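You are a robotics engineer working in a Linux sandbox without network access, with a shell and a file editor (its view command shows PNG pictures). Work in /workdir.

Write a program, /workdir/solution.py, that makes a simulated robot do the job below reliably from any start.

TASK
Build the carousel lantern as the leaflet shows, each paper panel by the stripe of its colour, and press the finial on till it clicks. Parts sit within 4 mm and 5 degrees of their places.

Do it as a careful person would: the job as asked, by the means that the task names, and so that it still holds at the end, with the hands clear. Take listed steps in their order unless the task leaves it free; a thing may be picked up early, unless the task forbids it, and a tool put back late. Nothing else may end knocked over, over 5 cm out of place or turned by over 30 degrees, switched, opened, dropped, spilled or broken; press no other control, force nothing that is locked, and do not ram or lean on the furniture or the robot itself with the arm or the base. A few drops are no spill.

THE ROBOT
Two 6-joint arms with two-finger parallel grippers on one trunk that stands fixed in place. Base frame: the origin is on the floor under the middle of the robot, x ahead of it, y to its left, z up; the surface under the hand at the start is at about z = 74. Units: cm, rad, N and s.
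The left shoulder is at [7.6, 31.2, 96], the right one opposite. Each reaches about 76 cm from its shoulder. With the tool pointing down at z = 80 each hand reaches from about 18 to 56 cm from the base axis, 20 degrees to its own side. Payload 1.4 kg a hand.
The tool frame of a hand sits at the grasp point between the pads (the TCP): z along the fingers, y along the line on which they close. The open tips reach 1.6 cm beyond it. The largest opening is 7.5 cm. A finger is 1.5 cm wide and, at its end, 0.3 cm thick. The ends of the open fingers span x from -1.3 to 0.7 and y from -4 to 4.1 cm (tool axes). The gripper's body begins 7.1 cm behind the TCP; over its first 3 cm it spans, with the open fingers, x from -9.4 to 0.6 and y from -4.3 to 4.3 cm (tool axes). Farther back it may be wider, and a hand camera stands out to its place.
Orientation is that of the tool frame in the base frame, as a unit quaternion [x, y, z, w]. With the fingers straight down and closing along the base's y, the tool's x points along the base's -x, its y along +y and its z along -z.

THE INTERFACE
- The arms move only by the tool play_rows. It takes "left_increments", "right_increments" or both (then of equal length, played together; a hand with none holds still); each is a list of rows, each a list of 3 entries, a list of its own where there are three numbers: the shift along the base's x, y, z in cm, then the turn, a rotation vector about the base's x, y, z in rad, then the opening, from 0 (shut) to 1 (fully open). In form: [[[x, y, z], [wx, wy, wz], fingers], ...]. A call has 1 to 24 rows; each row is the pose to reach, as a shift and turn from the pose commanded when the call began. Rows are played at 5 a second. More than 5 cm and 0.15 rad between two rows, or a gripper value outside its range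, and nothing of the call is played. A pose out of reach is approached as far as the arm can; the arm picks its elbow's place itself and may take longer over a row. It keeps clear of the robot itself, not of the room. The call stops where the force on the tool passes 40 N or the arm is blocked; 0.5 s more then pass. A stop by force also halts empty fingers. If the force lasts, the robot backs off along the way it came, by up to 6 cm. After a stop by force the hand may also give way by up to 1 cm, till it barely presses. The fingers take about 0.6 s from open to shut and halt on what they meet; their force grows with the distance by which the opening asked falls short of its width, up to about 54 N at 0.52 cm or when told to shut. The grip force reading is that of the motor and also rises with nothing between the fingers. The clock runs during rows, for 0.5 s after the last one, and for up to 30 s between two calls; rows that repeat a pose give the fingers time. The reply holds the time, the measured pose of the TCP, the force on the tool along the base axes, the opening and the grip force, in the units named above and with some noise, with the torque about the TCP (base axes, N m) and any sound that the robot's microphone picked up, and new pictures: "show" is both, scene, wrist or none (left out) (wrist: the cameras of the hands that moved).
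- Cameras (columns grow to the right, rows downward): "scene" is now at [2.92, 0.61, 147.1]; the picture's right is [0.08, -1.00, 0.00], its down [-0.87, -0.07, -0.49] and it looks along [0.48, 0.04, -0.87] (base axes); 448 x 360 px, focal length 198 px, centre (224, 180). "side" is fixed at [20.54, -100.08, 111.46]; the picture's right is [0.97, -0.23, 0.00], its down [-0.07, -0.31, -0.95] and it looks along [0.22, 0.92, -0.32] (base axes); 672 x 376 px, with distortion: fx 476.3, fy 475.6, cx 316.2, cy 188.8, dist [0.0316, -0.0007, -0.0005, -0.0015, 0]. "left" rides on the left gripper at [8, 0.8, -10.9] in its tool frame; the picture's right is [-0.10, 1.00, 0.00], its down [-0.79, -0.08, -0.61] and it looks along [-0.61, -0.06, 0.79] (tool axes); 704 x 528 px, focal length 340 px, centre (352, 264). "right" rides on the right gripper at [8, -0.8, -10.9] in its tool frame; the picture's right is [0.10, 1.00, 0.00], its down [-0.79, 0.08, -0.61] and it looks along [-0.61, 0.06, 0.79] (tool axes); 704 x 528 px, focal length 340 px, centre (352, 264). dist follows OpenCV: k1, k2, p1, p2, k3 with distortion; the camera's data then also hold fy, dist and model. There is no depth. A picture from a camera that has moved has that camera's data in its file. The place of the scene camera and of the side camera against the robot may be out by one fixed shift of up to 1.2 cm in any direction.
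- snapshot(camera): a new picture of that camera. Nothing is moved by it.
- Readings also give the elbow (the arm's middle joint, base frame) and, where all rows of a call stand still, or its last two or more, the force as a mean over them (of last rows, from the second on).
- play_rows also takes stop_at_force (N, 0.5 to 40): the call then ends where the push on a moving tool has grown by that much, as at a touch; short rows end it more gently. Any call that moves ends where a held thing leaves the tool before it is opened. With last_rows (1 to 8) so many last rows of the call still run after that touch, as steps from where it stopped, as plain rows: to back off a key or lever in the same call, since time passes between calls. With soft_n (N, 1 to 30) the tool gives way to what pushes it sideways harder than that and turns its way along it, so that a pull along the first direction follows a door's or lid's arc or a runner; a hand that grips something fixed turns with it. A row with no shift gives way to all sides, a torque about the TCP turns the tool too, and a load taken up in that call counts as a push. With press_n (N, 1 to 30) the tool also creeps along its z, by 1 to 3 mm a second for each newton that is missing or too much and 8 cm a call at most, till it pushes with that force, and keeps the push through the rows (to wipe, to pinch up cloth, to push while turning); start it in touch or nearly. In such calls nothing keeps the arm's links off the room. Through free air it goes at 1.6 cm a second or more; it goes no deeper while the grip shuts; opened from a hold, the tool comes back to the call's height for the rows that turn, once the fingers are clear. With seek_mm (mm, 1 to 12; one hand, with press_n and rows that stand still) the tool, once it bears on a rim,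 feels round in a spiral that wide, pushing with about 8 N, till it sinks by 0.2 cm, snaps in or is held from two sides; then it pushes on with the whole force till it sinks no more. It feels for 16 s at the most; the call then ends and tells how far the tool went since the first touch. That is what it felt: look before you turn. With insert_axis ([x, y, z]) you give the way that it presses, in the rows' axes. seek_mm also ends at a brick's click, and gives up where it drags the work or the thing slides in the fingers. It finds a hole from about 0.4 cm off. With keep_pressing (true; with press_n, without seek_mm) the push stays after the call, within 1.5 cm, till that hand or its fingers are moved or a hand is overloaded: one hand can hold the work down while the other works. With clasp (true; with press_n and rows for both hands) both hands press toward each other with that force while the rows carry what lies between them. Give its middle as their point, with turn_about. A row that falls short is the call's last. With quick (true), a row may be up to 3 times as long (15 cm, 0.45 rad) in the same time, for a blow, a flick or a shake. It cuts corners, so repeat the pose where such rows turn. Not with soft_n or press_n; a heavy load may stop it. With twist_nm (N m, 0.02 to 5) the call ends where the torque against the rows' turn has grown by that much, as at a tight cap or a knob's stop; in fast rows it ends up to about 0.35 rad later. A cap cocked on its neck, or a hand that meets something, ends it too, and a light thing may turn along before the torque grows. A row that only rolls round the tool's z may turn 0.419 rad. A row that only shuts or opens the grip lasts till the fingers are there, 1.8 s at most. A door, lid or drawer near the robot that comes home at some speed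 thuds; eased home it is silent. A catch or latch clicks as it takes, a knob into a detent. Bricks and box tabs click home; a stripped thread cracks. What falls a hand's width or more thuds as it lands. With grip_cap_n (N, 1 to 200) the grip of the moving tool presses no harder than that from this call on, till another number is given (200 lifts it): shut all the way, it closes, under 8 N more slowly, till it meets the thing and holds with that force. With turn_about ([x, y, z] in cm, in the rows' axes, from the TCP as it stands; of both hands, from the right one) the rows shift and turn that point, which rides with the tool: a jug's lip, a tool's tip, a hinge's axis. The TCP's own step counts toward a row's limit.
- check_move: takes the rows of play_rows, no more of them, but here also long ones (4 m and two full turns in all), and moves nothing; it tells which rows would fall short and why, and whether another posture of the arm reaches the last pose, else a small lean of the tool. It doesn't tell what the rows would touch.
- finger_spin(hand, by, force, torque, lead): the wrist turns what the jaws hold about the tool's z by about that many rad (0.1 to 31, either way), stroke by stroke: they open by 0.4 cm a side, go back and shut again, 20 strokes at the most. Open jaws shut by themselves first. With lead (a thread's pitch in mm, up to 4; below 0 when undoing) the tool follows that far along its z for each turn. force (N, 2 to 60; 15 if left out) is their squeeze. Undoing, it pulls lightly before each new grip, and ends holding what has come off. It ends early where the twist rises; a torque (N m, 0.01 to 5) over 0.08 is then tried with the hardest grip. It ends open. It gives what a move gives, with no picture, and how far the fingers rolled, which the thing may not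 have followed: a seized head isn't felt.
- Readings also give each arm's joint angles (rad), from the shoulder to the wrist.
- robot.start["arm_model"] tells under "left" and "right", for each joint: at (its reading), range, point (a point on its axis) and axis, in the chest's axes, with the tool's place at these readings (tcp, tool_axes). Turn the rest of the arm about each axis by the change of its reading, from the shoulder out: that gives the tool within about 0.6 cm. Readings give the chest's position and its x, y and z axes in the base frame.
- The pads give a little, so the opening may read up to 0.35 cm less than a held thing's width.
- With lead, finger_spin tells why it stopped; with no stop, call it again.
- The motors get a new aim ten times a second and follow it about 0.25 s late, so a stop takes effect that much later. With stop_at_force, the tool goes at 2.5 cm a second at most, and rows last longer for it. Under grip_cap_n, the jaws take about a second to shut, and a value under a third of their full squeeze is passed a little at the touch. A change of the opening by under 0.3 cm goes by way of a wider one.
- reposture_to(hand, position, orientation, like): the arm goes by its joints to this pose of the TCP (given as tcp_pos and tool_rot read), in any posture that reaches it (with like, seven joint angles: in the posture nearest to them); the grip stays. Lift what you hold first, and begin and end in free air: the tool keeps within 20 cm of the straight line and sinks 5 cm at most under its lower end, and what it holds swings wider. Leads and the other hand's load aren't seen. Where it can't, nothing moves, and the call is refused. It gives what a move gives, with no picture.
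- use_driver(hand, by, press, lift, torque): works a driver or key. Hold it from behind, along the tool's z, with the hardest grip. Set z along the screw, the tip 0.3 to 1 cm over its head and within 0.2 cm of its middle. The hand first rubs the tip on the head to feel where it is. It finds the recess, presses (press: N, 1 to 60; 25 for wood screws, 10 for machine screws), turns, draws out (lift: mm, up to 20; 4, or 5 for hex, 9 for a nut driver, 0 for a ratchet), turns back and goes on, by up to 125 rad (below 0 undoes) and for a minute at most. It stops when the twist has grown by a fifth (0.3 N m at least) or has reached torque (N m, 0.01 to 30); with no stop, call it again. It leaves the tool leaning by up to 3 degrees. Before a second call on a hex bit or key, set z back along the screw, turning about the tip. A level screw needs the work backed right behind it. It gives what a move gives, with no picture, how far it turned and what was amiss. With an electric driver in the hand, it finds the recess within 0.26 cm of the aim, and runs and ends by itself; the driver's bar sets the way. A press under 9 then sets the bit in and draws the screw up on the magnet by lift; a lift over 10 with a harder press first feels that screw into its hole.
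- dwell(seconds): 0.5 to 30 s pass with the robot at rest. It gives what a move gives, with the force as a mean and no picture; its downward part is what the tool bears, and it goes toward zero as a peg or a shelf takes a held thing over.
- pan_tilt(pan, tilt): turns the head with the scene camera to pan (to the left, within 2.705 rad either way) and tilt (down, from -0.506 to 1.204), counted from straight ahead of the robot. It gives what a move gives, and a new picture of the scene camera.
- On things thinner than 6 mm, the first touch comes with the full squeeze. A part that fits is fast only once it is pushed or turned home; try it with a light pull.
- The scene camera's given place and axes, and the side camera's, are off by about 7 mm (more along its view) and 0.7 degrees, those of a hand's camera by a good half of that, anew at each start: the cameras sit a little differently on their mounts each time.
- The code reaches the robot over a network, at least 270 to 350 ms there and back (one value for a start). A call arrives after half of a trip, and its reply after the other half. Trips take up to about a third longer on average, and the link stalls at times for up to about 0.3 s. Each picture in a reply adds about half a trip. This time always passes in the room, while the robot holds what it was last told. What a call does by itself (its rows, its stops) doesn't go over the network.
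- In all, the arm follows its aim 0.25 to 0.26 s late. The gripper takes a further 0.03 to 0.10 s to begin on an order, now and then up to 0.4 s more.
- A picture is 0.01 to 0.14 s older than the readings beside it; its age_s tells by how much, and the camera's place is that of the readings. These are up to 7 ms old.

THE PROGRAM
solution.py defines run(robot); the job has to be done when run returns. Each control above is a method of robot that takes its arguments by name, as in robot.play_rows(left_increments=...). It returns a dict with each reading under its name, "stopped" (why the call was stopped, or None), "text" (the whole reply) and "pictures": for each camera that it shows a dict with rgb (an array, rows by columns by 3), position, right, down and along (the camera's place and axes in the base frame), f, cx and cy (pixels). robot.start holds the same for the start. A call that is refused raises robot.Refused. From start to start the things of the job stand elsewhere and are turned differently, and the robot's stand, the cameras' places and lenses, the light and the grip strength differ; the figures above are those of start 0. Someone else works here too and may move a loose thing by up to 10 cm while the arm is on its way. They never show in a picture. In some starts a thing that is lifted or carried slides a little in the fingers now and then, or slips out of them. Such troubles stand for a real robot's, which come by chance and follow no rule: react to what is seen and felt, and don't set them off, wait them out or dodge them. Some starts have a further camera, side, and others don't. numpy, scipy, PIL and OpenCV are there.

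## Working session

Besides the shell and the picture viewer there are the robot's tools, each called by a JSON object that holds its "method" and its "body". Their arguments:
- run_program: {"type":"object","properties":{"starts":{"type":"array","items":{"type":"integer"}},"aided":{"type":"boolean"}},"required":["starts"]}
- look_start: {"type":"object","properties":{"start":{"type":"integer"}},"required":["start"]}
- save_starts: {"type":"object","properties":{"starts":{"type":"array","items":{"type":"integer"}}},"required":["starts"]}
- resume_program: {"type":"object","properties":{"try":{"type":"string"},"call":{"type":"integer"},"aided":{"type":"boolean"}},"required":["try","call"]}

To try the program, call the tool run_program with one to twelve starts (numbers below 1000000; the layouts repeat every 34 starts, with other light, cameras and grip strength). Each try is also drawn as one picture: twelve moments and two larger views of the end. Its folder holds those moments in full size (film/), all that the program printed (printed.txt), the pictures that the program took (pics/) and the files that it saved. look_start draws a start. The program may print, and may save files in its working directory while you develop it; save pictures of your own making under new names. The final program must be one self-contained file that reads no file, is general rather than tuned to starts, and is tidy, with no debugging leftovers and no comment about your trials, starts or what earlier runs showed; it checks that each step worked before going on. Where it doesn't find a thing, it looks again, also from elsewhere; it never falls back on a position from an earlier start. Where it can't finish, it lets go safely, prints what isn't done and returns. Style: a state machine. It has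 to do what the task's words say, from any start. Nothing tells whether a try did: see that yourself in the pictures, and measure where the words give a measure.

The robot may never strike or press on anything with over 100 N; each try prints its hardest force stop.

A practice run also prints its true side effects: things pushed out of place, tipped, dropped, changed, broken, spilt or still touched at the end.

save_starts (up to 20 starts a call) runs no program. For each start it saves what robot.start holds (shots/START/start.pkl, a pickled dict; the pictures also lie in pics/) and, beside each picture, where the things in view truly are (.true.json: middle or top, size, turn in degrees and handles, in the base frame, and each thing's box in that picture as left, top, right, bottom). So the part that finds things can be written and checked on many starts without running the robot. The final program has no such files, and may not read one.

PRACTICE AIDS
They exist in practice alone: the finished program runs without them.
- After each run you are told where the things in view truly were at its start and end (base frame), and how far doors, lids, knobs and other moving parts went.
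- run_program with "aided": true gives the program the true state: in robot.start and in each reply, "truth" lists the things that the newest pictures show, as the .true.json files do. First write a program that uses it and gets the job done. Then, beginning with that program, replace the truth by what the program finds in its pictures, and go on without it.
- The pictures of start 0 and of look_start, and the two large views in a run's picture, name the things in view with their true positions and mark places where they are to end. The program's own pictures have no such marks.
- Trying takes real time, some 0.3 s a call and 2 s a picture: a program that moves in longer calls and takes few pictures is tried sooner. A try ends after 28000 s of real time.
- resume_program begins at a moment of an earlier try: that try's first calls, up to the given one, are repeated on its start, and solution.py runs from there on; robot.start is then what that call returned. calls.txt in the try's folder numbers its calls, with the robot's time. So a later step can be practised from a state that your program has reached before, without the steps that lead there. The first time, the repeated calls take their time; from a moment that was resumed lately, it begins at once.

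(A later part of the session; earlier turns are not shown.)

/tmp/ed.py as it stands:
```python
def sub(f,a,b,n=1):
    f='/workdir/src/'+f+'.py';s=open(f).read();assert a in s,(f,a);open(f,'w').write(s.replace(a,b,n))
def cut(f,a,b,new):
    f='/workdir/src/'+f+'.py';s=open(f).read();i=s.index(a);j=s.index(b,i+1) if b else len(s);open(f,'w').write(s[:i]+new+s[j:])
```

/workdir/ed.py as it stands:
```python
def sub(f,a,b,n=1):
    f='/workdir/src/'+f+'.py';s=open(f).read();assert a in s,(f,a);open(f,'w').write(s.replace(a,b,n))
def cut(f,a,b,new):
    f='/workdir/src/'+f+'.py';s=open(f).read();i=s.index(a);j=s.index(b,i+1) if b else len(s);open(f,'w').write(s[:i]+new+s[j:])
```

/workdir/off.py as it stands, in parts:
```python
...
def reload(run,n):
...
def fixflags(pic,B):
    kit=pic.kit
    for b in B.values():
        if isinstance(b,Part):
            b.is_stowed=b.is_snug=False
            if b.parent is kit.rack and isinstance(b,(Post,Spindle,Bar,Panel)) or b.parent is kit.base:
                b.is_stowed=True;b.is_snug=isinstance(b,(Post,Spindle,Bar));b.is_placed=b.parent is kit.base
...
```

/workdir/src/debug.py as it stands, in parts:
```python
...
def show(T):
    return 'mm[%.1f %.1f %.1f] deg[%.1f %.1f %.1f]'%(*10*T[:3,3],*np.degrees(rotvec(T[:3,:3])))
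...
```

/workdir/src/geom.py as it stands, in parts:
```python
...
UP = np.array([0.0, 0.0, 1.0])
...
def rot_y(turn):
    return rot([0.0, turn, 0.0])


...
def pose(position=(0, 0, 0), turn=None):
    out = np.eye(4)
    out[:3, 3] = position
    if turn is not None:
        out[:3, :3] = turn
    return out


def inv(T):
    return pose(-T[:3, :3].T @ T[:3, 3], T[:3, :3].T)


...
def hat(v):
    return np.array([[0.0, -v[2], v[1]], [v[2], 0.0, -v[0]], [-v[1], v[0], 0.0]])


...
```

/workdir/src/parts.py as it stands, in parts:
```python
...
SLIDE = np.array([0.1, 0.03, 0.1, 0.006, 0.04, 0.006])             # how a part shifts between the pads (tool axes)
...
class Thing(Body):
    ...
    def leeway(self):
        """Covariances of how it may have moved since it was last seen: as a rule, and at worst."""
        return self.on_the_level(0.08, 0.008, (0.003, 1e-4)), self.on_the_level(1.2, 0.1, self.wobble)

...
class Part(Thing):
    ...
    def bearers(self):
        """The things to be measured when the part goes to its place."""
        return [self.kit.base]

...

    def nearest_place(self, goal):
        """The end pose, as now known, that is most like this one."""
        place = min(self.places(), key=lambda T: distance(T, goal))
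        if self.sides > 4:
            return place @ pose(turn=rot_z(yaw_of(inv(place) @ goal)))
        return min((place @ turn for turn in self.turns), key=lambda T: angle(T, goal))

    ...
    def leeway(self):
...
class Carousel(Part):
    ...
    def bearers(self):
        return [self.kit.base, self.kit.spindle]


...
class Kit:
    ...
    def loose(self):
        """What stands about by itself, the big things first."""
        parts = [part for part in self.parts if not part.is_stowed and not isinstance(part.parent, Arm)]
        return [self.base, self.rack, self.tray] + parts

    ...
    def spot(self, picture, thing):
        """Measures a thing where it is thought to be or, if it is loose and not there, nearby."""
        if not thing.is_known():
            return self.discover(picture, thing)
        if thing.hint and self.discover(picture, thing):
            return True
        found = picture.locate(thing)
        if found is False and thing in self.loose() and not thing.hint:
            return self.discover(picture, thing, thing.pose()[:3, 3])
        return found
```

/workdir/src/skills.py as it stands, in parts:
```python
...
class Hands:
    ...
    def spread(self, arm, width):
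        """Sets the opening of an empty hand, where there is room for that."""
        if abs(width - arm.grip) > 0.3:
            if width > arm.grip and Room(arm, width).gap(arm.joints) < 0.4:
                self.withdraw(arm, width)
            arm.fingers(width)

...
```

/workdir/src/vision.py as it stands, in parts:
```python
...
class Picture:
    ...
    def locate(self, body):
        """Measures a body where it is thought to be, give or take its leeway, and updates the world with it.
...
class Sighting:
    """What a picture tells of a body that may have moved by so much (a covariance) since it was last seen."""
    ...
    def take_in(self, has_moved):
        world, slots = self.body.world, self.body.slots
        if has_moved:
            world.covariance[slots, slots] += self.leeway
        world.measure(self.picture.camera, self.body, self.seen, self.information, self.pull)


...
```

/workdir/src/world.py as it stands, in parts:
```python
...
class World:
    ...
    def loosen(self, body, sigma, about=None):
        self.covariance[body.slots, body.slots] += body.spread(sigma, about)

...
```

```bash
cd /workdir; for s in 1 2 3 4 5 7 10 12 14 18 23; do grep "TROUBLE" runs/014_start$s/log.txt | cut -c1-110 | sed "s/^/$s /" | awk '{k=$0; sub(/^[0-9]+ +[0-9]+ /,"",k); c[k]++; if(c[k]<=2) print}'; done; grep -B12 -m1 "TROUBLE" runs/014_start4/log.txt | grep -v PIC | cut -c1-150;  grep -B12 "sticks" runs/014_start14/log.txt | grep -v PIC | cut -c1-150
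```

```text
1  410 TROUBLE Changed('the base has moved')
1  415 TROUBLE Changed('the base has moved')
1  853 TROUBLE Trouble('the right arm was stopped on its way')
1  950 TROUBLE Trouble('no hand can bring the blue panel to its place')
1  957 TROUBLE Trouble('no hand can bring the blue panel to its place')
1  972 TROUBLE Trouble('no hand can bring the yellow panel to its place')
1  972 TROUBLE Trouble('no hand can bring the yellow panel to its place')
3 1004 TROUBLE Trouble('the finial does not click')
3 1036 TROUBLE Trouble('the finial does not click')
4 1179 TROUBLE Trouble('the yellow panel sticks on its way down')
5  183 TROUBLE Changed('the tea light 1 has slid in the fingers')
5  186 TROUBLE Changed('the tea light 1 has slid in the fingers')
5 1344 TROUBLE Changed('the top frame has slid in the fingers')
7  647 TROUBLE Changed('the rack has moved')
7 1260 TROUBLE Changed('the base has moved')
7 1366 TROUBLE Trouble('the yellow panel does not go into its place')
7 1491 TROUBLE Trouble('the yellow panel does not go into its place')
7 1520 TROUBLE Changed('the base has moved')
10  569 TROUBLE Trouble('the fingers do not get round the post 1')
10  782 TROUBLE Trouble('the post 1 does not go into its place')
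10  896 TROUBLE Trouble('the post 1 does not go into its place')
10 1018 TROUBLE Trouble('the post 1 does not sit right')
12  976 TROUBLE Changed('the base has moved')
12 1014 TROUBLE Changed('the base has moved')
12 1044 TROUBLE Trouble('the yellow panel sticks on its way down')
14  193 TROUBLE Trouble('the tea light 2 is not found')
14  331 TROUBLE Trouble('the tea light 2 is not found')
14 1263 TROUBLE Trouble('the post 1 does not go into its place')
14 1394 TROUBLE Trouble('the post 1 does not go into its place')
14 2056 TROUBLE Trouble('the blue panel sticks on its way down')
18  650 TROUBLE Trouble('the post 1 does not go into its place')
18 1188 TROUBLE Trouble('the hand does not get to the yellow panel')
18 1387 TROUBLE Changed('the base has moved')
18 1398 TROUBLE Changed('the base has moved')
18 1470 TROUBLE Trouble('no hand can bring the yellow panel to its place')
18 1475 TROUBLE Trouble('no hand can bring the yellow panel to its place')
18 1665 TROUBLE Trouble('the finial is not found')
18 1797 TROUBLE Trouble('the finial is not found')
18 1978 TROUBLE Traceback (most recent call last):
18 1981 TROUBLE Traceback (most recent call last):
23 1126 TROUBLE Trouble('no hand can bring the yellow panel to its place')
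23 1132 TROUBLE Trouble('no hand can bring the yellow panel to its place')
23 1359 TROUBLE Trouble('the finial is not found')
23 1480 TROUBLE Trouble('the finial is not found')
23 1596 TROUBLE Traceback (most recent call last):
23 1599 TROUBLE Traceback (most recent call last):
1175     see base 0.74 chi 228 len 380 mm[-1.1 0.2 0.1] deg[-0.0 -0.0 -0.8]
1175     see yellow panel 0.72 chi 18 len 793 mm[-0.2 1.3 -0.5] deg[-0.0 -0.0 -0.3]
1175 >> SEAT yellow panel mm[1.5 -4.7 89.2] deg[-0.5 0.1 1.0] 0.54 8.97 [ 6.5 -3.7  2.5]
1175 == SEAT yellow panel cpu 133.20
1179     see base 0.83 chi 5 len 805 mm[-2.3 -0.9 -0.7] deg[0.2 -0.1 0.5]
1179     see yellow panel 0.83 chi 3 len 407 mm[0.0 -0.1 0.1] deg[0.0 -0.0 -0.0]
1179     see base 0.68 chi 288 len 394 mm[-1.7 -0.3 0.1] deg[-0.0 0.0 -0.7]
1179     see yellow panel 0.71 chi 26 len 499 mm[-0.3 1.6 -1.0] deg[-0.1 0.1 0.1]
1179 >> SEAT yellow panel mm[2.1 -6.9 56.3] deg[-0.7 0.4 0.2] 0.73 5.71 [ 1.  -0.4  2.5]
1179 TROUBLE Trouble('the yellow panel sticks on its way down')
2052     see blue panel 0.54 chi 18 len 395 mm[0.6 0.7 -0.9] deg[0.2 -0.2 -0.1]
2052     see base 0.84 chi 59 len 412 mm[0.5 2.2 0.0] deg[0.0 0.0 -0.5]
2052     see blue panel 0.66 chi 20 len 463 mm[-0.2 0.5 -0.2] deg[0.3 -0.0 0.1]
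2052 >> SEAT blue panel mm[-2.6 -0.2 54.0] deg[-0.2 0.3 0.6] 0.33 5.42 [0.4 0.1 3.1]
2052 == SEAT blue panel cpu 280.47
2056     see base 0.72 chi 20 len 211 mm[-3.7 -2.0 2.2] deg[-0.3 0.6 0.7]
2056     see base 0.55 chi 22 len 372 mm[0.1 0.2 0.1] deg[0.0 0.0 0.2]
2056     see blue panel 0.75 chi 1055 len 319 mm[-8.9 8.1 8.7] deg[2.6 4.6 2.8]
2056 >> SEAT blue panel mm[-9.3 3.2 30.8] deg[2.2 5.0 1.9] 1.18 3.34 [0.5 0.3 4.1]
2056 TROUBLE Trouble('the blue panel sticks on its way down')
```

```bash
cd /workdir; grep -B14 -A8 "was stopped" runs/014_start1/log.txt | cut -c1-330; grep "FIT.*finial\|SEAT finial\|TROUBLE\|NOTE\|held\|grip fin" runs/014_start3/log.txt | tail -32| cut -c1-200
```

```text
 817   PIC 223 left call 488
 817     see red panel 0.50 chi 1 len 239 mm[-1.7 0.4 0.6] deg[0.2 0.1 -1.2]
 821   PIC 224 left call 490
 821     see red panel 0.58 chi 3 len 276 mm[-0.9 -6.2 0.2] deg[-1.6 0.5 0.2]
 821 held mm[-0.8 -0.2 2.6] deg[0.2 -1.7 -0.5]
 821 == BRING red panel cpu 94.91
 821 way 0.88 0.88 1
 821   path left 3 gap 0.67 from 1.03
 829   PIC 225 left call 493
 829     see base 0.89 chi 21 len 1918 mm[1.8 0.2 0.6] deg[-0.0 -0.1 -0.0]
 833   PIC 226 left call 495
 833     MISS red panel 0.22 chi 15 len 285 
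 835   path right 4 gap 3.93 from 3.55
 852 NOTE call 498 play_rows ["right hand out of reach, approached as far as the arm can: row 20 (row 20: the arm would meet the robot's body; short by 0.8 cm and 0.105 rad)"] None
 853 TROUBLE Trouble('the right arm was stopped on its way')
 853 == RECOVER red panel cpu 101.29
 853 == BRING red panel cpu 101.29
 853 way 0.90 0.90 1
 853   path left 2 gap 0.67 from 0.83
 854   PIC 227 left call 501
 854     MISS red panel 0.31 chi 11 len 274 
 854   path right 2 gap 3.93 from 2.71
 860   PIC 228 left call 503
1026 == SEAT finial cpu 123.87
1029 >> SEAT finial mm[1.5 -0.0 -5.3] deg[-0.4 0.2 -0.6] 0.15 -0.53 [5.7 4.4 1.3]
1036 TROUBLE Trouble('the finial does not click')
1046 == FIT finial cpu 126.45
1063 >> FIT plain finial mm[0.2 -0.1 -4.1] deg[-0.8 -0.5 -1.3] [0.  0.6]
1063 == SEAT finial cpu 129.77
1066 >> SEAT finial mm[1.0 3.0 -8.3] deg[-5.2 3.6 1.0] 0.32 -0.83 [4.1 5.9 0.8]
1073 TROUBLE Trouble('the finial does not click')
1084 == FIT finial cpu 131.93
1091 >> FIT plain finial mm[-0.5 -0.9 -3.5] deg[-1.2 1.6 -0.4] [0.1 0.6]
1091 == SEAT finial cpu 133.02
1094 >> SEAT finial mm[1.3 -0.4 -3.7] deg[-0.0 0.2 0.2] 0.14 -0.37 [5.6 3.4 2.7]
1101 TROUBLE Trouble('the finial does not click')
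1109 == FIT finial cpu 135.66
1119 >> FIT plain finial mm[0.3 -0.6 -4.0] deg[-1.3 1.1 0.1] [0.1 0.6]
1119 == SEAT finial cpu 137.45
1122 >> SEAT finial mm[-0.3 -1.4 -3.5] deg[-0.3 0.5 -0.2] 0.14 -0.35 [4.4 4.1 1.7]
1129 TROUBLE Trouble('the finial does not click')
1141 == FIT finial cpu 141.40
1150 >> FIT plain finial mm[-0.5 -0.2 -2.1] deg[-0.8 1.2 0.1] [0.1 0.8]
1154 == FIT finial cpu 142.81
1160 >> FIT stir finial mm[-0.3 0.4 -4.4] deg[-1.0 1.1 0.1] [0.  0.6]
1160 == SEAT finial cpu 143.90
1163 >> SEAT finial mm[1.1 -1.0 -4.5] deg[-0.4 0.1 -0.3] 0.15 -0.45 [4.4 3.2 1.6]
1170 TROUBLE Trouble('the finial does not click')
1186 == FIT finial cpu 149.58
1192 >> FIT plain finial mm[0.6 0.2 -2.6] deg[-0.9 0.6 0.9] [0.1 0.7]
1196 == FIT finial cpu 150.70
1202 >> FIT stir finial mm[1.5 2.6 -4.2] deg[-0.6 0.8 -0.3] [0.3 0.6]
1202 == SEAT finial cpu 151.98
1206 >> SEAT finial mm[0.5 -0.3 -5.3] deg[-0.3 0.2 0.4] 0.06 -0.53 [3.8 4.3 1.5]
1212 TROUBLE Trouble('the finial does not click')
```

```bash
cd /workdir; awk '$1>=925 && $1<=1040' runs/014_start3/log.txt | grep -v "nudge" | cut -c1-170
```

```text
 930 == CHECK top frame cpu 112.08
 930   PIC 296 right call 600
 930     see base 0.75 chi 3 len 727 mm[0.6 -0.1 0.2] deg[0.0 0.0 -0.1]
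 930     see top frame 0.90 chi 1 len 2315 mm[-0.7 0.4 -0.4] deg[-0.2 0.1 0.2]
 930   PIC 297 left call 601
 930     see base 0.83 chi 1 len 856 mm[-0.2 0.2 -0.1] deg[0.0 0.0 0.0]
 930     see top frame 0.95 chi 5 len 1920 mm[0.1 -0.1 0.1] deg[0.1 0.0 0.0]
 930 >> CHECK top frame [True, True] mm[0.1 0.2 0.6] deg[-0.0 0.0 0.1]
 930 == CHOOSE top frame cpu 112.52
 930 pick finial 0.25 right
 930 == TAKE finial cpu 112.94
 933   path right 3 gap 2.66 from 3.60
 936   PIC 298 right call 604
 936     see tray 0.95 chi 2 len 658 mm[-0.3 -0.4 -0.4] deg[-0.0 0.0 -0.1]
 939   PIC 299 right call 606
 939     see finial 0.57 chi 1 len 209 mm[0.6 -0.9 -1.0] deg[2.3 0.5 0.4]
 942   PIC 300 right call 608
 942     see finial 0.66 chi 3 len 267 mm[-0.4 1.3 0.2] deg[1.2 0.2 -0.6]
 948 set mm[2.5 1.5 2.4] deg[-0.1 0.6 -0.2]
 950 grip finial 2.59 49.80
 950   PIC 301 right call 614
 950     see finial 0.76 chi 2 len 194 mm[-0.6 1.4 0.6] deg[0.5 -1.5 -1.3]
 952   PIC 302 right call 616
 952     see finial 0.87 chi 2 len 201 mm[-0.6 -0.7 1.6] deg[1.9 -1.5 -2.0]
 952 held mm[1.0 -0.1 5.0] deg[-1.3 4.4 -3.3]
 952 == BRING finial cpu 113.63
 952 way 0.16 0.16 1
 952   path right 4 gap 1.81 from 2.22
 956   PIC 303 right call 618
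 956     see base 0.77 chi 6 len 1285 mm[0.5 -0.2 0.0] deg[0.0 -0.0 -0.3]
 960   PIC 304 right call 620
 960     see base 0.85 chi 2 len 127 mm[0.6 0.1 0.9] deg[0.1 -0.1 0.1]
 960     see top frame 0.94 chi 11 len 2209 mm[0.2 0.2 -0.4] deg[-0.0 0.1 -0.0]
 960     see finial 0.66 chi 1 len 197 mm[-0.3 -0.1 0.2] deg[0.3 -0.6 -0.8]
 960   path left 2 gap 3.06 from 4.25
 965   PIC 305 right call 622
 965     see base 0.79 chi 2 len 129 mm[-0.1 -0.1 0.0] deg[-0.0 0.0 -0.0]
 965     see top frame 0.94 chi 4 len 2234 mm[0.1 0.0 -0.1] deg[-0.0 0.0 0.0]
 965     see finial 0.63 chi 0 len 201 mm[0.0 -0.0 0.1] deg[0.1 -0.1 0.2]
 965   PIC 306 left call 623
 965     see base 0.87 chi 2 len 151 mm[-0.3 0.6 -1.3] deg[0.2 0.0 -0.1]
 965     see top frame 0.93 chi 9 len 1559 mm[0.1 -0.3 0.6] deg[-0.0 -0.0 0.0]
 965     see finial 0.69 chi 17 len 91 mm[0.6 0.9 -1.5] deg[-0.8 0.6 -0.8]
 965 == FIT finial cpu 116.44
 967   PIC 307 right call 625
 967     see base 0.70 chi 2 len 169 mm[-0.8 0.3 0.4] deg[0.1 0.1 0.0]
 967     see top frame 0.94 chi 11 len 2243 mm[0.3 0.1 -0.4] deg[0.0 0.0 0.0]
 967     see finial 0.58 chi 6 len 198 mm[-0.0 -0.1 0.0] deg[-0.2 0.1 -0.2]
 967   PIC 308 left call 626
 967     see base 0.79 chi 2 len 100 mm[-0.0 0.4 -0.4] deg[0.1 0.0 0.0]
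 967     see top frame 0.94 chi 5 len 1473 mm[0.0 -0.2 0.4] deg[-0.0 -0.0 -0.0]
 967     see finial 0.72 chi 2 len 97 mm[0.0 0.0 -0.1] deg[-0.1 0.1 -0.1]
 967   lined [ 0.8 -1.1  4. ] [ 0.6 -0.7  0.1]
 974   PIC 309 right call 631
 974     see base 0.76 chi 1 len 152 mm[0.1 -0.5 0.2] deg[-0.0 0.0 -0.0]
 974     see top frame 0.94 chi 13 len 2230 mm[0.2 0.3 -0.4] deg[-0.0 -0.0 -0.1]
 974     see finial 0.59 chi 2 len 196 mm[-0.0 -0.0 0.0] deg[-0.1 0.0 -0.2]
 974   PIC 310 left call 632
 974     see base 0.76 chi 1 len 128 mm[-0.1 0.3 -0.3] deg[0.0 0.0 0.0]
 974     see top frame 0.92 chi 8 len 1567 mm[0.0 -0.2 0.5] deg[-0.0 -0.0 -0.0]
 974     see finial 0.62 chi 1 len 98 mm[0.0 0.0 -0.1] deg[-0.0 0.0 -0.1]
 974   lined [ 0.8 -0.   0.1] [ 0.6 -0.3  1. ]
 977   PIC 311 right call 634
 977     see base 0.80 chi 1 len 137 mm[0.1 0.1 0.5] deg[0.0 -0.0 0.0]
 977     see top frame 0.96 chi 11 len 2238 mm[0.1 0.2 -0.3] deg[-0.0 0.0 0.0]
 977     see finial 0.56 chi 0 len 200 mm[0.0 -0.0 0.0] deg[-0.0 -0.0 0.0]
 977   PIC 312 left call 635
 977     see base 0.84 chi 0 len 133 mm[-0.0 0.1 -0.1] deg[0.0 0.0 0.0]
 977     see top frame 0.91 chi 5 len 1564 mm[0.1 -0.1 0.3] deg[-0.0 -0.0 0.0]
 977     see finial 0.61 chi 1 len 95 mm[-0.0 -0.0 -0.0] deg[-0.0 0.0 -0.1]
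 977   lined [-0.5 -0.4  0.1] [ 0.6 -0.  -0.1]
 980   PIC 313 right call 637
 980     see base 0.76 chi 1 len 184 mm[-0.1 -0.6 0.4] deg[0.0 0.1 -0.0]
 980     see top frame 0.95 chi 14 len 2245 mm[0.2 0.2 -0.7] deg[-0.1 -0.0 0.0]
 980     see finial 0.65 chi 1895 len 128 mm[8.0 11.3 -8.3] deg[2.6 -1.3 0.1]
 980   PIC 314 left call 638
 980     see base 0.72 chi 1 len 124 mm[-0.1 0.0 -0.1] deg[0.0 0.0 -0.0]
 980     see top frame 0.92 chi 6 len 1431 mm[-0.1 -0.1 -0.0] deg[0.0 0.0 -0.0]
 980     MISS finial 0.04 chi 1 len 64 
 980 >> FIT plain finial mm[8.1 11.2 -12.0] deg[1.0 -0.4 0.1] [ 1.4 -0.2]
 984 == FIT finial cpu 118.23
 986   PIC 315 right call 641
 986     see base 0.89 chi 1 len 209 mm[0.0 -0.1 1.2] deg[0.1 0.0 -0.1]
 986     see top frame 0.95 chi 17 len 2066 mm[0.2 0.2 -0.6] deg[-0.1 -0.1 -0.0]
 986     see finial 0.45 chi 0 len 186 mm[0.1 0.1 -0.1] deg[-0.1 0.0 0.0]
 986   PIC 316 left call 642
 986     see base 0.75 chi 1 len 137 mm[-0.0 0.2 -0.3] deg[0.0 0.0 0.0]
 986     see top frame 0.92 chi 6 len 1537 mm[0.1 -0.2 0.4] deg[-0.0 -0.0 -0.0]
 986     MISS finial 0.35 chi 70 len 106 
 986   lined [-0.8  0.2  3.8] [ 0.4 -0.2  0.2]
 988   PIC 317 right call 644
 988     see base 0.86 chi 3 len 211 mm[-0.4 0.3 -0.0] deg[0.0 0.1 0.0]
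 988     see top frame 0.96 chi 8 len 2078 mm[0.1 0.1 -0.4] deg[-0.1 -0.0 0.0]
 988     see finial 0.47 chi 0 len 189 mm[0.0 0.0 -0.0] deg[0.0 -0.0 0.1]
 988   PIC 318 left call 645
 988     see base 0.75 chi 1 len 139 mm[-0.1 0.2 -0.4] deg[0.0 0.0 -0.0]
 988     see top frame 0.93 chi 4 len 1542 mm[0.0 -0.1 0.4] deg[-0.0 -0.0 -0.0]
 988     MISS finial 0.31 chi 57 len 108 
 988   lined [-0.2 -0.3  1.5] [-0.  -0.1  0. ]
 994   PIC 319 right call 647
 994     see base 0.86 chi 0 len 261 mm[0.3 0.1 0.3] deg[0.0 -0.0 -0.1]
 994     see top frame 0.94 chi 14 len 2026 mm[0.4 -0.0 -0.4] deg[-0.0 0.0 0.1]
 994     see finial 0.48 chi 1 len 183 mm[0.1 0.0 -0.0] deg[0.1 -0.1 -0.2]
 994   PIC 320 left call 648
 994     see base 0.77 chi 0 len 118 mm[-0.1 0.3 -0.4] deg[0.0 0.0 0.0]
 994     see top frame 0.90 chi 6 len 1499 mm[0.0 -0.1 0.4] deg[-0.0 -0.0 -0.0]
 994     MISS finial 0.23 chi 2 len 111 
 994 >> FIT stir finial mm[0.3 -0.3 -6.3] deg[-1.3 0.9 -0.2] [0.  0.4]
 994 == SEAT finial cpu 119.63
 996   PIC 321 right call 650
 996     see base 0.86 chi 0 len 228 mm[-1.2 0.4 0.5] deg[0.1 0.2 -0.0]
 996     see top frame 0.92 chi 6 len 2033 mm[0.2 0.1 -0.4] deg[-0.0 -0.0 0.0]
 996     see finial 0.68 chi 299 len 132 mm[4.3 6.1 -5.8] deg[0.4 -0.4 0.3]
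 996   PIC 322 left call 651
 996     see base 0.77 chi 2 len 129 mm[-0.0 0.1 -0.3] deg[0.0 0.0 -0.0]
 996     see top frame 0.91 chi 3 len 1446 mm[0.0 -0.0 0.3] deg[-0.0 -0.0 -0.0]
 996     MISS finial 0.22 chi 31 len 126 
 996 >> SEAT finial mm[5.4 7.3 -4.4] deg[0.8 -0.6 0.7] 0.91 -0.44 [5.  5.  3.9]
 996 == CLICK finial cpu 120.07
1004 TROUBLE Trouble('the finial does not click')
1004 == RECOVER finial cpu 120.09
1007 == BRING finial cpu 120.10
1007 way 0.17 0.17 1
1007   path right 2 gap 1.81 from 2.05
1009   PIC 323 right call 658
1009     see base 0.86 chi 1 len 259 mm[0.8 -0.2 0.9] deg[0.1 -0.0 -0.3]
1009     see top frame 0.94 chi 14 len 2099 mm[-0.1 0.0 -0.6] deg[-0.1 -0.0 0.2]
1009     see finial 0.47 chi 1 len 204 mm[-0.3 0.6 -0.8] deg[-0.5 1.0 -0.4]
1009   path left 2 gap 3.41 from 2.95
1014   PIC 324 right call 660
1014     see base 0.86 chi 3 len 263 mm[-0.1 0.1 0.0] deg[0.0 0.0 0.0]
1014     see top frame 0.95 chi 6 len 2112 mm[0.0 0.1 -0.1] deg[-0.0 -0.0 0.0]
1014     see finial 0.52 chi 3 len 194 mm[0.2 0.2 0.1] deg[0.6 -0.5 -0.9]
1014   PIC 325 left call 661
1014     see base 0.80 chi 1 len 99 mm[-1.1 0.2 -0.6] deg[0.0 0.1 -0.1]
1014     see top frame 0.91 chi 23 len 1575 mm[0.6 -0.4 0.2] deg[0.1 -0.2 -0.2]
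1014     MISS finial 0.30 chi 4 len 160 
1014 == FIT finial cpu 122.34
1017   PIC 326 right call 663
1017     see base 0.88 chi 1 len 389 mm[-0.6 0.2 0.3] deg[0.0 0.0 0.0]
1017     see top frame 0.96 chi 7 len 1981 mm[-0.1 0.0 -0.1] deg[-0.0 -0.0 0.1]
1017     see finial 0.57 chi 2 len 193 mm[0.1 -0.0 0.0] deg[0.1 -0.2 0.1]
1017   PIC 327 left call 664
1017     see base 0.80 chi 3 len 99 mm[-0.5 0.1 -0.4] deg[0.0 0.1 -0.0]
1017     see top frame 0.88 chi 12 len 1522 mm[0.3 -0.1 0.4] deg[-0.0 -0.0 -0.0]
1017     MISS finial 0.23 chi 2 len 163 
1017   lined [-0.9  1.3  2.4] [ 0.4  0.  -0.1]
1022   PIC 328 right call 668
1022     see base 0.87 chi 2 len 373 mm[0.2 0.0 0.7] deg[0.1 -0.0 -0.1]
1022     see top frame 0.96 chi 12 len 1974 mm[0.3 0.1 -0.6] deg[-0.0 0.0 0.1]
1022     see finial 0.53 chi 0 len 194 mm[0.0 0.0 0.0] deg[0.1 -0.0 -0.0]
1022   PIC 329 left call 669
1022     see base 0.81 chi 3 len 103 mm[-0.3 0.0 -0.3] deg[0.0 0.0 0.0]
1022     see top frame 0.89 chi 11 len 1538 mm[0.2 -0.1 0.5] deg[-0.0 -0.0 -0.0]
1022     MISS finial 0.32 chi 18 len 163 
1022   lined [ 0.5 -0.3 -0.4] [-0.5 -0.1 -0.3]
1026   PIC 330 right call 671
1026     see base 0.84 chi 1 len 422 mm[-0.1 0.0 0.4] deg[0.1 0.1 -0.2]
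1026     see top frame 0.93 chi 15 len 1936 mm[0.1 0.1 -0.8] deg[-0.1 -0.0 0.1]
1026     see finial 0.56 chi 1 len 192 mm[0.0 0.0 -0.0] deg[0.0 -0.0 -0.0]
1026   PIC 331 left call 672
1026     see base 0.81 chi 2 len 98 mm[-0.3 0.2 -0.4] deg[0.0 0.1 0.0]
1026     see top frame 0.88 chi 11 len 1477 mm[0.3 -0.1 0.4] deg[-0.0 -0.1 -0.0]
1026     MISS finial 0.21 chi 24 len 168 
1026 >> FIT plain finial mm[-0.8 -0.2 -4.2] deg[-0.9 1.1 0.3] [0.1 0.6]
1026 == SEAT finial cpu 123.87
1029   PIC 332 right call 674
1029     see base 0.87 chi 0 len 439 mm[-0.6 0.2 0.6] deg[0.0 0.0 -0.0]
1029     see top frame 0.92 chi 8 len 1993 mm[0.0 0.0 -0.2] deg[-0.0 -0.1 0.1]
1029     see finial 0.67 chi 1 len 139 mm[0.0 0.0 0.0] deg[0.0 -0.0 -0.2]
1029   PIC 333 left call 675
1029     see base 0.83 chi 1 len 98 mm[-0.4 0.1 -0.4] deg[0.0 0.1 0.0]
1029     see top frame 0.85 chi 11 len 1419 mm[0.3 -0.1 0.5] deg[-0.0 -0.0 -0.0]
1029     MISS finial 0.23 chi 21 len 129 
1029 >> SEAT finial mm[1.5 -0.0 -5.3] deg[-0.4 0.2 -0.6] 0.15 -0.53 [5.7 4.4 1.3]
1029 == CLICK finial cpu 124.30
1036 TROUBLE Trouble('the finial does not click')
1036 == RECOVER finial cpu 124.33
1039 == BRING finial cpu 124.34
1039 way 0.19 0.19 1
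1039   path right 2 gap 1.81 from 1.76
```

```bash
cd /workdir; export OMP_NUM_THREADS=1 OPENBLAS_NUM_THREADS=1; cat t26.py; cat > t38.py <<'E'
# all MISS of held parts seen from the other hand: what does a wide search give
exec(open('off.py').read())
import re
log=lambda *a:None
for s in sys.argv[1:]:
  p=0;cam=None;n=0
  for l in open(f'runs/014_start{s}/log.txt'):
    if ' PIC ' in l: p=int(l.split()[2]);cam=l.split()[3]
    m=re.search(r'MISS (.*?) (\d\.\d\d) chi',l)
    if m:
        pic,B=reload(f'014_{s}',p);fixflags(pic,B);b=B[m[1]]
        if not isinstance(b.parent,Arm): continue
        n+=1
        if n>9: break
        for x in b.bearers(): pic.locate(x)
        near,far=b.leeway();a=Sighting(pic,b,near);w=Sighting(pic,b,near+far)
        if a.seen is None or w.seen is None: continue
        print(s,p,b.name,'own' if b.parent.hand==cam else 'other','near %.2f %.0f tell %d | wide %.2f %.0f far %.1f tell %d'%(a.found,a.matched,a.is_telling,w.found,w.matched,w.far,w.is_telling),show(inv(b.parent.tool)@b.pose()@inv(inv(pic.camera.pose())@b.pose())@w.seen@inv(b.local)))
E
(python t38.py 1 2 3 4 5 7 > /tmp/a & python t38.py 10 12 14 18 23 >/tmp/b; wait); cat /tmp/a /tmp/b
```

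```text
exec(open('off.py').read())
import re
for s in map(int,sys.argv[1:]):
  L=open(f'runs/014_start{s}/log.txt').read().split('\n');groups=[]
  for l in L:
    if ' PIC ' in l: groups.append([int(l.split()[2]),l.split()[3],[]])
    m=re.match(r'\s*\d+\s+(see|MISS) (.*) (\d\.\d\d) chi (-?\d+) len (\d+) ?(.*)',l)
    if m: groups[-1][2].append(m.groups())
  for n,cam,g in groups:
    if cam=='scene' or not any(int(x[3])>25 and x[0]=='see' for x in g): continue
    pic,B=reload(f'014_{s}',n);fixflags(pic,B)
    for x in g:
        b=B[x[1]]
        if not b.is_known(): continue
        M=inv(pic.camera.pose())@b.pose();pic.last=None;f=pic.locate(b)
        if int(x[3])>25 and x[0]=='see':
            held=b.parent.hand if isinstance(b.parent,Arm) else '-'
            print(s,n,cam[0],held[0],x[1][:9],'OLD',x[2],x[3],x[4],x[5].replace('mm','').replace('deg',''),'NEW',f,pic.last and '%.2f %.0f %.0f sh%.2f far%.1f'%pic.last,show(inv(M)@inv(pic.camera.pose())@b.pose()).replace('mm','').replace('deg','') if f else '',flush=True)
1 29 tea light 2 own near 0.82 206 tell 1 | wide 0.76 137 far 1.3 tell 1 mm[-2.1 -1.3 2.5] deg[-0.1 -0.9 2.8]
1 36 tea light 2 own near 0.90 227 tell 1 | wide 0.87 235 far 0.6 tell 1 mm[1.0 0.1 -2.9] deg[-0.2 1.7 0.2]
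1 38 tea light 2 own near 0.90 144 tell 1 | wide 0.70 110 far 1.1 tell 1 mm[-0.3 -0.3 2.3] deg[0.1 12.1 -0.1]
1 39 tea light 2 own near 0.94 151 tell 1 | wide 0.92 139 far 0.2 tell 1 mm[-0.0 0.3 -0.0] deg[0.2 -0.0 -0.3]
1 226 red panel own near 0.56 44 tell 1 | wide 0.27 34 far 1.1 tell 0 mm[2.3 -1.5 1.1] deg[0.6 6.3 0.1]
1 227 red panel own near 0.39 33 tell 0 | wide 0.29 38 far 1.0 tell 0 mm[2.1 -1.2 1.2] deg[0.7 6.0 -0.3]
1 228 red panel own near 0.34 34 tell 0 | wide 0.32 34 far 0.9 tell 1 mm[1.3 -1.3 0.6] deg[0.7 2.2 -0.4]
1 240 red panel own near 0.51 66 tell 0 | wide 0.35 58 far 1.7 tell 1 mm[5.5 -1.6 3.6] deg[-0.4 10.9 -0.3]
1 242 red panel own near 0.43 72 tell 0 | wide 0.50 84 far 0.9 tell 0 mm[-0.3 0.3 0.4] deg[0.1 0.6 -1.9]
2 211 green panel own near 0.58 340 tell 1 | wide 0.63 222 far 1.7 tell 1 mm[-2.7 1.2 -4.2] deg[0.3 8.1 2.1]
2 311 yellow panel own near 0.68 404 tell 1 | wide 0.70 415 far 0.7 tell 1 mm[1.6 0.4 -3.3] deg[0.0 0.8 0.1]
2 313 yellow panel own near 0.63 276 tell 1 | wide 0.61 227 far 0.5 tell 0 mm[-1.7 -0.2 1.1] deg[-0.3 -2.3 -0.5]
3 43 tea light 1 own near 0.85 126 tell 1 | wide 0.39 86 far 2.8 tell 1 mm[-9.8 -0.0 -11.9] deg[0.5 4.6 -0.2]
3 64 spindle own near 0.48 120 tell 1 | wide 0.28 50 far 2.2 tell 0 mm[2.5 -1.3 0.0] deg[-3.1 -8.9 1.9]
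3 232 blue panel own near 0.56 327 tell 1 | wide 0.63 393 far 0.8 tell 1 mm[-3.3 -0.0 2.2] deg[0.3 -2.6 -0.8]
3 314 finial other near 0.04 2 tell 0 | wide 0.19 15 far 3.1 tell 1 mm[13.4 -0.2 -5.0] deg[0.1 22.9 -0.0]
3 316 finial other near 0.34 34 tell 1 | wide 0.17 14 far 1.7 tell 1 mm[-2.7 -0.3 -8.8] deg[0.2 -0.4 0.1]
3 318 finial other near 0.32 34 tell 1 | wide 0.16 11 far 1.9 tell 1 mm[5.1 -0.3 -9.4] deg[-0.0 1.1 0.1]
3 320 finial other near 0.22 25 tell 1 | wide 0.11 7 far 2.8 tell 0 mm[-0.9 -0.6 -15.7] deg[0.2 -5.3 0.2]
3 322 finial other near 0.22 27 tell 1 | wide 0.29 28 far 3.4 tell 1 mm[7.3 -0.1 -6.4] deg[0.0 37.0 -0.0]
3 325 finial other near 0.29 46 tell 1 | wide 0.34 51 far 1.3 tell 1 mm[3.9 0.2 -5.9] deg[-0.1 -4.5 -0.1]
4 42 tea light 2 own near 0.99 171 tell 1 | wide 0.59 118 far 5.8 tell 1 mm[-6.4 2.8 -2.7] deg[-0.7 69.0 0.2]
4 317 blue panel own near 0.60 195 tell 1 | wide 0.51 90 far 3.0 tell 0 mm[7.5 3.3 1.9] deg[1.5 -14.0 2.9]
5 127 post 1 own near 0.77 46 tell 0 | wide 0.44 49 far 1.2 tell 1 mm[3.0 -0.0 2.4] deg[1.3 -0.4 -1.8]
7 75 tea light 1 other near 0.42 53 tell 1 | wide 0.79 105 far 2.6 tell 1 mm[9.6 -1.3 -8.0] deg[-1.5 -5.2 1.6]
7 105 spindle own near 0.60 224 tell 1 | wide 0.31 106 far 3.9 tell 1 mm[5.4 3.1 -10.2] deg[4.1 -0.4 -3.6]
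7 145 post 1 other near 0.52 507 tell 1 | wide 0.52 510 far 0.7 tell 1 mm[0.0 -0.4 -2.6] deg[0.8 -2.9 -0.3]
7 152 post 1 own near 0.57 493 tell 1 | wide 0.58 519 far 0.3 tell 1 mm[-1.0 0.1 1.3] deg[-0.0 -1.1 -0.2]
10 59 tea light 2 own near 0.95 278 tell 1 | wide 0.88 252 far 0.3 tell 1 mm[-0.6 -0.2 1.0] deg[0.3 -0.3 -0.1]
10 63 tea light 2 own near 0.83 161 tell 1 | wide 0.83 104 far 4.1 tell 1 mm[-9.7 -0.4 6.5] deg[-1.3 44.3 0.9]
10 65 tea light 2 own near 0.86 254 tell 1 | wide 0.55 128 far 2.4 tell 1 mm[-2.0 0.3 5.2] deg[1.2 27.3 -0.9]
10 75 tea light 2 own near 0.87 257 tell 1 | wide 0.58 134 far 2.6 tell 1 mm[-2.4 -0.6 6.1] deg[-2.3 25.4 1.4]
10 79 tea light 2 own near 0.92 163 tell 1 | wide 0.85 118 far 4.2 tell 1 mm[-7.1 0.1 6.3] deg[-0.9 48.1 0.7]
10 81 tea light 2 own near 0.93 165 tell 1 | wide 1.00 166 far 1.4 tell 1 mm[-3.8 0.1 6.4] deg[0.2 0.7 -0.3]
10 444 blue panel own near 0.48 29 tell 0 | wide 0.21 34 far 1.0 tell 1 mm[3.5 -0.4 2.6] deg[0.7 -5.6 -0.7]
10 448 blue panel own near 0.55 31 tell 0 | wide 0.84 70 far 1.0 tell 0 mm[-0.2 0.6 1.0] deg[-1.8 1.9 0.1]
10 450 blue panel own near 0.60 32 tell 0 | wide 0.30 67 far 1.5 tell 1 mm[2.3 -1.2 1.8] deg[-1.6 -6.2 -1.6]
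12 45 tea light 2 own near 0.75 131 tell 1 | wide 0.58 100 far 1.9 tell 1 mm[1.6 -0.5 4.7] deg[-1.2 19.4 0.6]
12 49 tea light 2 own near 0.82 233 tell 1 | wide 0.73 165 far 3.8 tell 1 mm[0.1 -0.5 5.7] deg[-4.5 33.1 2.6]
12 108 post 1 other near 0.62 172 tell 1 | wide 0.57 105 far 2.2 tell 1 mm[-10.5 -1.1 4.5] deg[0.7 -0.7 1.5]
12 201 green panel own near 0.57 295 tell 1 | wide 0.68 165 far 1.9 tell 1 mm[3.4 2.8 -0.2] deg[1.4 -5.6 0.5]
12 203 green panel own near 0.59 295 tell 1 | wide 0.65 169 far 1.9 tell 1 mm[-0.8 2.8 -0.2] deg[1.5 -7.8 0.0]
12 205 green panel own near 0.56 284 tell 1 | wide 0.64 160 far 2.0 tell 1 mm[-1.2 2.9 3.1] deg[1.4 6.1 0.0]
12 207 green panel own near 0.56 286 tell 1 | wide 0.67 149 far 1.9 tell 1 mm[2.0 2.7 -0.9] deg[1.7 -6.8 0.4]
12 209 green panel own near 0.58 292 tell 1 | wide 0.65 183 far 1.9 tell 1 mm[-4.4 0.7 -0.7] deg[-0.4 13.0 2.4]
12 211 green panel own near 0.58 291 tell 1 | wide 0.28 72 far 4.2 tell 1 mm[8.5 -4.2 -4.0] deg[-3.5 27.3 -2.5]
14 409 green panel own near 0.68 173 tell 1 | wide 0.62 107 far 1.5 tell 1 mm[-1.2 1.0 1.8] deg[1.7 4.6 1.7]
14 467 blue panel own near 0.50 127 tell 1 | wide 0.70 160 far 1.6 tell 1 mm[-5.1 -0.6 5.6] deg[1.7 -6.1 0.3]
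14 501 blue panel own near 0.30 62 tell 1 | wide 0.53 208 far 3.6 tell 1 mm[-2.1 -0.5 4.4] deg[6.6 -4.7 -2.4]
14 502 blue panel own near 0.35 69 tell 1 | wide 0.59 238 far 3.5 tell 1 mm[-6.6 -1.6 5.2] deg[5.2 -3.0 -3.3]
14 506 blue panel own near 0.58 184 tell 1 | wide 0.63 145 far 1.3 tell 1 mm[-4.6 0.1 3.9] deg[1.6 -6.2 0.1]
14 508 blue panel own near 0.51 151 tell 1 | wide 0.35 129 far 0.8 tell 1 mm[-0.9 0.6 1.4] deg[1.3 -4.3 0.0]
14 520 blue panel own near 0.47 166 tell 1 | wide 0.37 126 far 0.8 tell 1 mm[-1.6 0.5 0.8] deg[1.2 -4.5 -0.0]
14 610 finial other near 0.46 43 tell 1 | wide 0.30 16 far 1.2 tell 0 mm[-4.9 0.1 4.7] deg[-0.0 3.4 0.0]
18 383 yellow panel own near 0.73 113 tell 0 | wide 0.72 158 far 0.7 tell 0 mm[2.7 0.0 1.4] deg[0.0 5.7 -0.3]
18 385 yellow panel own near 0.78 122 tell 0 | wide 0.55 59 far 0.6 tell 0 mm[-0.1 0.5 0.0] deg[1.0 0.1 0.5]
23 306 yellow panel own near 0.88 108 tell 0 | wide 0.59 121 far 2.8 tell 0 mm[2.3 0.2 1.5] deg[3.4 -27.7 1.6]
```

```bash
cd /workdir; export OMP_NUM_THREADS=1 OPENBLAS_NUM_THREADS=1; python - <<'E'
exec(open('/workdir/ed.py').read())
sub('parts','''        found = picture.locate(thing)
        if found is False and thing in self.loose()''','''        found = picture.locate(thing)
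        if found is False and isinstance(thing.parent, Arm):
            return thing.regain(picture)
        if found is False and thing in self.loose()''')
sub('parts','''    def nearest_place(self, goal):''','''    def regain(self, picture):
        """Searches a picture for the held part, over all the ways in which it may have slid between the pads."""
        local, pads, sightings = self.local, pose(UP), []
        steps = (0.0, -0.6, 0.6, -1.2, 1.2)
        for x, z, turn in itertools.product(steps, steps, (0.0, -0.2, 0.2)):
            self.local = pads @ pose((x, 0.0, z), rot_y(turn)) @ inv(pads) @ local
            sightings.append(Sighting(picture, self, self.spread(2.2 * SLIDE, self.parent.tool)))
        self.local = local
        best = max(sightings, key=lambda sighting: sighting.is_telling and sighting.matched * sighting.found)
        log('    regain', self.name, best.found, best.is_telling and best.matched, sightings[0].found, sightings.index(best))  #D
        if not best.is_telling or best.found < 0.55:
            return False
        self.world.loosen(self, 8 * SLIDE, self.parent.tool)
        best.take_in(False)
        return True

    def nearest_place(self, goal):''')
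E
cat > t39.py <<'E'
exec(open('off.py').read())
for s,p,n in [(3,314,'finial'),(3,316,'finial'),(3,318,'finial'),(3,320,'finial'),(3,322,'finial'),(3,325,'finial'),(3,333,'finial'),(14,501,'blue panel'),(14,502,'blue panel'),(7,75,'tea light 1'),(1,228,'red panel'),(14,610,'finial'),(14,520,'blue panel'),(3,64,'spindle')]:
    pic,B=reload(f'014_{s}',p);fixflags(pic,B);b=B[n];L=b.local;t=time.time()
    log0=log;log=lambda *a:None
    for x in b.bearers(): pic.locate(x)
    log=log0
    r=b.regain(pic);print(s,p,n,r,show(b.local@inv(L)),'hold',show(inv(b.local))[:22],'%.1fs'%(time.time()-t))
E
python t39.py
```

```text
   0     regain finial 0.73 67.58 0.14 41
3 314 finial True mm[9.2 -0.1 -11.8] deg[1.0 4.6 0.1] hold mm[-1.6 -3.0 24.1] deg 1.8s
   0     regain finial 0.74 64.36 0.36 39
3 316 finial True mm[9.8 -0.4 -11.9] deg[0.0 3.1 0.1] hold mm[-1.5 -2.9 24.0] deg 2.1s
   0     regain finial 0.72 66.22 0.32 69
3 318 finial True mm[10.0 -0.4 -11.7] deg[0.1 3.1 0.1] hold mm[-1.5 -2.8 24.2] deg 2.6s
   0     regain finial 0.68 58.65 0.25 69
3 320 finial True mm[10.5 -0.1 -11.3] deg[-0.3 0.0 -0.1] hold mm[-1.3 -3.1 24.2] deg 2.4s
   0     regain finial 0.67 57.37 0.23 69
3 322 finial True mm[16.1 -0.6 -18.7] deg[-0.0 2.1 0.2] hold mm[-1.3 -3.0 24.2] deg 2.5s
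   0     regain finial 0.91 74.72 0.36 69
3 325 finial True mm[12.8 1.0 -20.6] deg[0.3 5.8 -0.1] hold mm[-1.3 -6.1 23.5] deg 2.6s
   0     regain finial 0.62 48.09 0.33 70
3 333 finial True mm[19.7 0.3 -14.4] deg[0.0 -12.3 -0.0] hold mm[-1.1 -4.8 24.7] deg 2.6s
   0     regain blue panel 0.44 123.15 0.29 44
14 501 blue panel False mm[-0.0 0.0 -0.0] deg[0.0 0.0 0.0] hold mm[-0.2 13.6 123.4] de 4.0s
   0     regain blue panel 0.34 169.87 0.27 43
14 502 blue panel False mm[-0.0 0.0 -0.0] deg[0.0 0.0 0.0] hold mm[-0.2 13.6 123.4] de 4.0s
   0     regain tea light 1 0.89 112.18 0.41 39
7 75 tea light 1 True mm[7.5 -0.5 -8.9] deg[-0.5 -1.7 0.4] hold mm[-2.3 -3.9 23.4] deg 1.9s
   0     regain red panel 0.60 94.63 0.34 67
1 228 red panel True mm[9.5 0.3 7.4] deg[1.9 -9.1 1.3] hold mm[0.4 41.9 136.8] deg 3.4s
   0     regain finial 0.54 44.93 0.46 2
14 610 finial False mm[0.0 -0.0 -0.0] deg[-0.0 -0.0 -0.0] hold mm[-2.9 -0.8 27.7] deg 1.9s
   0     regain blue panel 0.64 290.94 0.50 29
14 520 blue panel True mm[-6.7 -0.9 12.9] deg[-0.7 1.0 -0.3] hold mm[-0.5 0.2 126.2] deg 2.9s
   0     regain spindle 0.54 145.65 0.47 14
3 64 spindle False mm[0.0 0.0 0.0] deg[0.0 -0.0 -0.0] hold mm[-2.8 0.2 25.6] deg[ 2.8s
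```

```bash
cd /workdir; export OMP_NUM_THREADS=1 OPENBLAS_NUM_THREADS=1; python - <<'E'
exec(open('/workdir/ed.py').read())
sub('parts','''        if not best.is_telling or best.found < 0.55:''','''        if not best.is_telling or best.found < (0.75 if picture.camera is self.parent.camera else 0.55):''')
sub('parts','''    def nearest_place(self, goal):''','''    def vagueness(self):
        """How unsure it is where the tips are over the base: the largest level deviation, and its bearing."""
        doubt = self.world.doubt(self.kit.base, self)
        levers = [self.pose()[:2, :3] @ np.hstack([np.eye(3), -hat(np.array(tip))]) for tip in self.tips]
        sizes, ways = np.linalg.eigh(np.mean([lever @ doubt @ lever.T for lever in levers], 0))
        return math.sqrt(sizes[1]), math.atan2(ways[1, 1], ways[0, 1])

    def nearest_place(self, goal):''')
E
cat > t40.py <<'E'
exec(open('off.py').read())
import re
for s in sys.argv[1:]:
  p=0;first=True;out=[]
  for l in open(f'runs/014_start{s}/log.txt'):
    if ' PIC ' in l: p=int(l.split()[2])
    if '== BRING' in l: first=True
    if '>> FIT' in l:
        if first:
            pic,B=reload(f'014_{s}',p-1);b=[a.held for a in pic.world.arms if a.held][0];out.append([b.name[:4],10*b.vagueness()[0],''])
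        first=False;out[-1][2]+=l.split()[3][0]
  print(s,' '.join('%s %.1f %s |'%tuple(o) for o in out))
E
python t40.py 1 2 3 4 5 7 10 12 14 18 23
```

```text
1 tea  1.6 p | tea  0.6 ps | spin 2.0 s | caro 1.8 ps | post 1.9 s | post 1.9 s | post 0.7 sl | post 2.1 s | post 1.9 s | gree 2.1 p | red  2.0 pr | top  1.7 p | fini 1.7 p |
2 tea  1.7 ps | tea  1.8 ps | spin 1.8 ss | caro 1.8 p | post 1.9 s | post 2.0 s | post 2.0 s | post 1.9 s | gree 2.0 p | red  2.0 prp | blue 2.1 pr | yell 2.0 p | top  1.7 ps | fini 1.7 ps |
3 tea  1.8 p | tea  1.6 p | spin 1.7 s | caro 1.6 p | post 2.1 s | post 1.8 s | post 2.0 s | post 1.9 s | gree 2.0 pr | red  1.9 p | blue 1.9 p | yell 2.1 pr | top  1.6 ps | fini 1.5 ps | fini 1.6 p | fini 1.7 p | fini 1.7 p | fini 1.7 p | fini 1.6 ps | fini 1.7 ps |
4 tea  1.8 ps | tea  1.9 ps | spin 1.9 s | caro 1.8 ps | post 2.2 slsls | post 2.1 s | post 2.1 s | post 1.8 s | gree 2.0 pr | red  2.1 pr | blue 2.1 pr | yell 2.0 pr | yell 2.0 pr | top  1.8 p | fini 1.8 ps |
5 tea  1.8 ps | tea  2.5 ps | spin 1.9 sss | caro 1.8 ps | post 1.9 sls | post 2.3 slslsl | post 2.1 s | post 1.9 s | gree 2.4 p | red  2.0 p | blue 2.1 p | yell 2.4 p | top  1.8 ps | fini 1.8 ps |
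7 tea  1.7 ps | tea  2.0 pspsps | spin 1.7 s | caro 1.7 p | post 2.1 s | post 2.1 s | post 1.7 s | post 2.1 s | red  1.7 p | blue 2.1 prps | gree 2.0 p | yell 1.9 p | yell 1.9 prpspr | yell 1.9 prpspr | yell 1.9 prpsp | yell 1.9 prp | yell 1.9 prpspr | yell 1.9 prpsp | yell 1.9 p | top  1.7 p | fini 1.6 p |
10 tea  1.7 ps | tea  2.1 psps | spin 2.1 s | caro 1.7 ps | post 2.4 slslsl | post 2.4 slslsl | post 2.4 slsl | post 1.9 s | post 2.1 s | post 1.8 s | post 2.0 s | gree 2.3 pr | red  2.1 pr | blue 2.1 p | yell 1.9 p | top  1.7 p | fini 1.7 p |
12 tea  1.7 p | tea  1.8 ps | spin 1.8 s | caro 1.7 ps | post 1.8 sl | post 1.9 s | post 2.1 s | post 1.8 s | gree 2.0 pr | red  2.1 pr | blue 2.0 pr | yell 1.8 p | yell 1.9 p | yell 1.8 p | yell 1.8 prps | top  1.7 p | fini 1.7 p |
14 spin 2.0 ss | caro 1.9 ps | post 2.3 slslsl | post 2.4 slslsl | post 2.3 slsls | post 2.1 s | post 2.2 s | post 1.9 s | gree 2.1 p | red  2.2 pr | blue 2.2 prps | blue 2.2 pr | yell 2.0 p | top  1.9 p | fini 1.8 psps |
18 tea  1.7 p | tea  1.8 p | spin 2.1 s | caro 1.8 p | post 1.9 slslsl | post 1.9 s | post 2.2 s | post 2.2 s | post 1.9 sls | gree 2.2 pr | red  2.1 p | blue 2.2 p | yell 2.2 prp | yell 2.2 p | top  1.8 p |
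23 tea  1.7 p | tea  1.7 ps | spin 1.8 s | caro 1.8 p | post 1.7 slsl | post 2.0 s | post 2.1 s | post 1.9 s | gree 2.1 p | red  2.0 pr | blue 2.0 p | top  1.8 ps |
```

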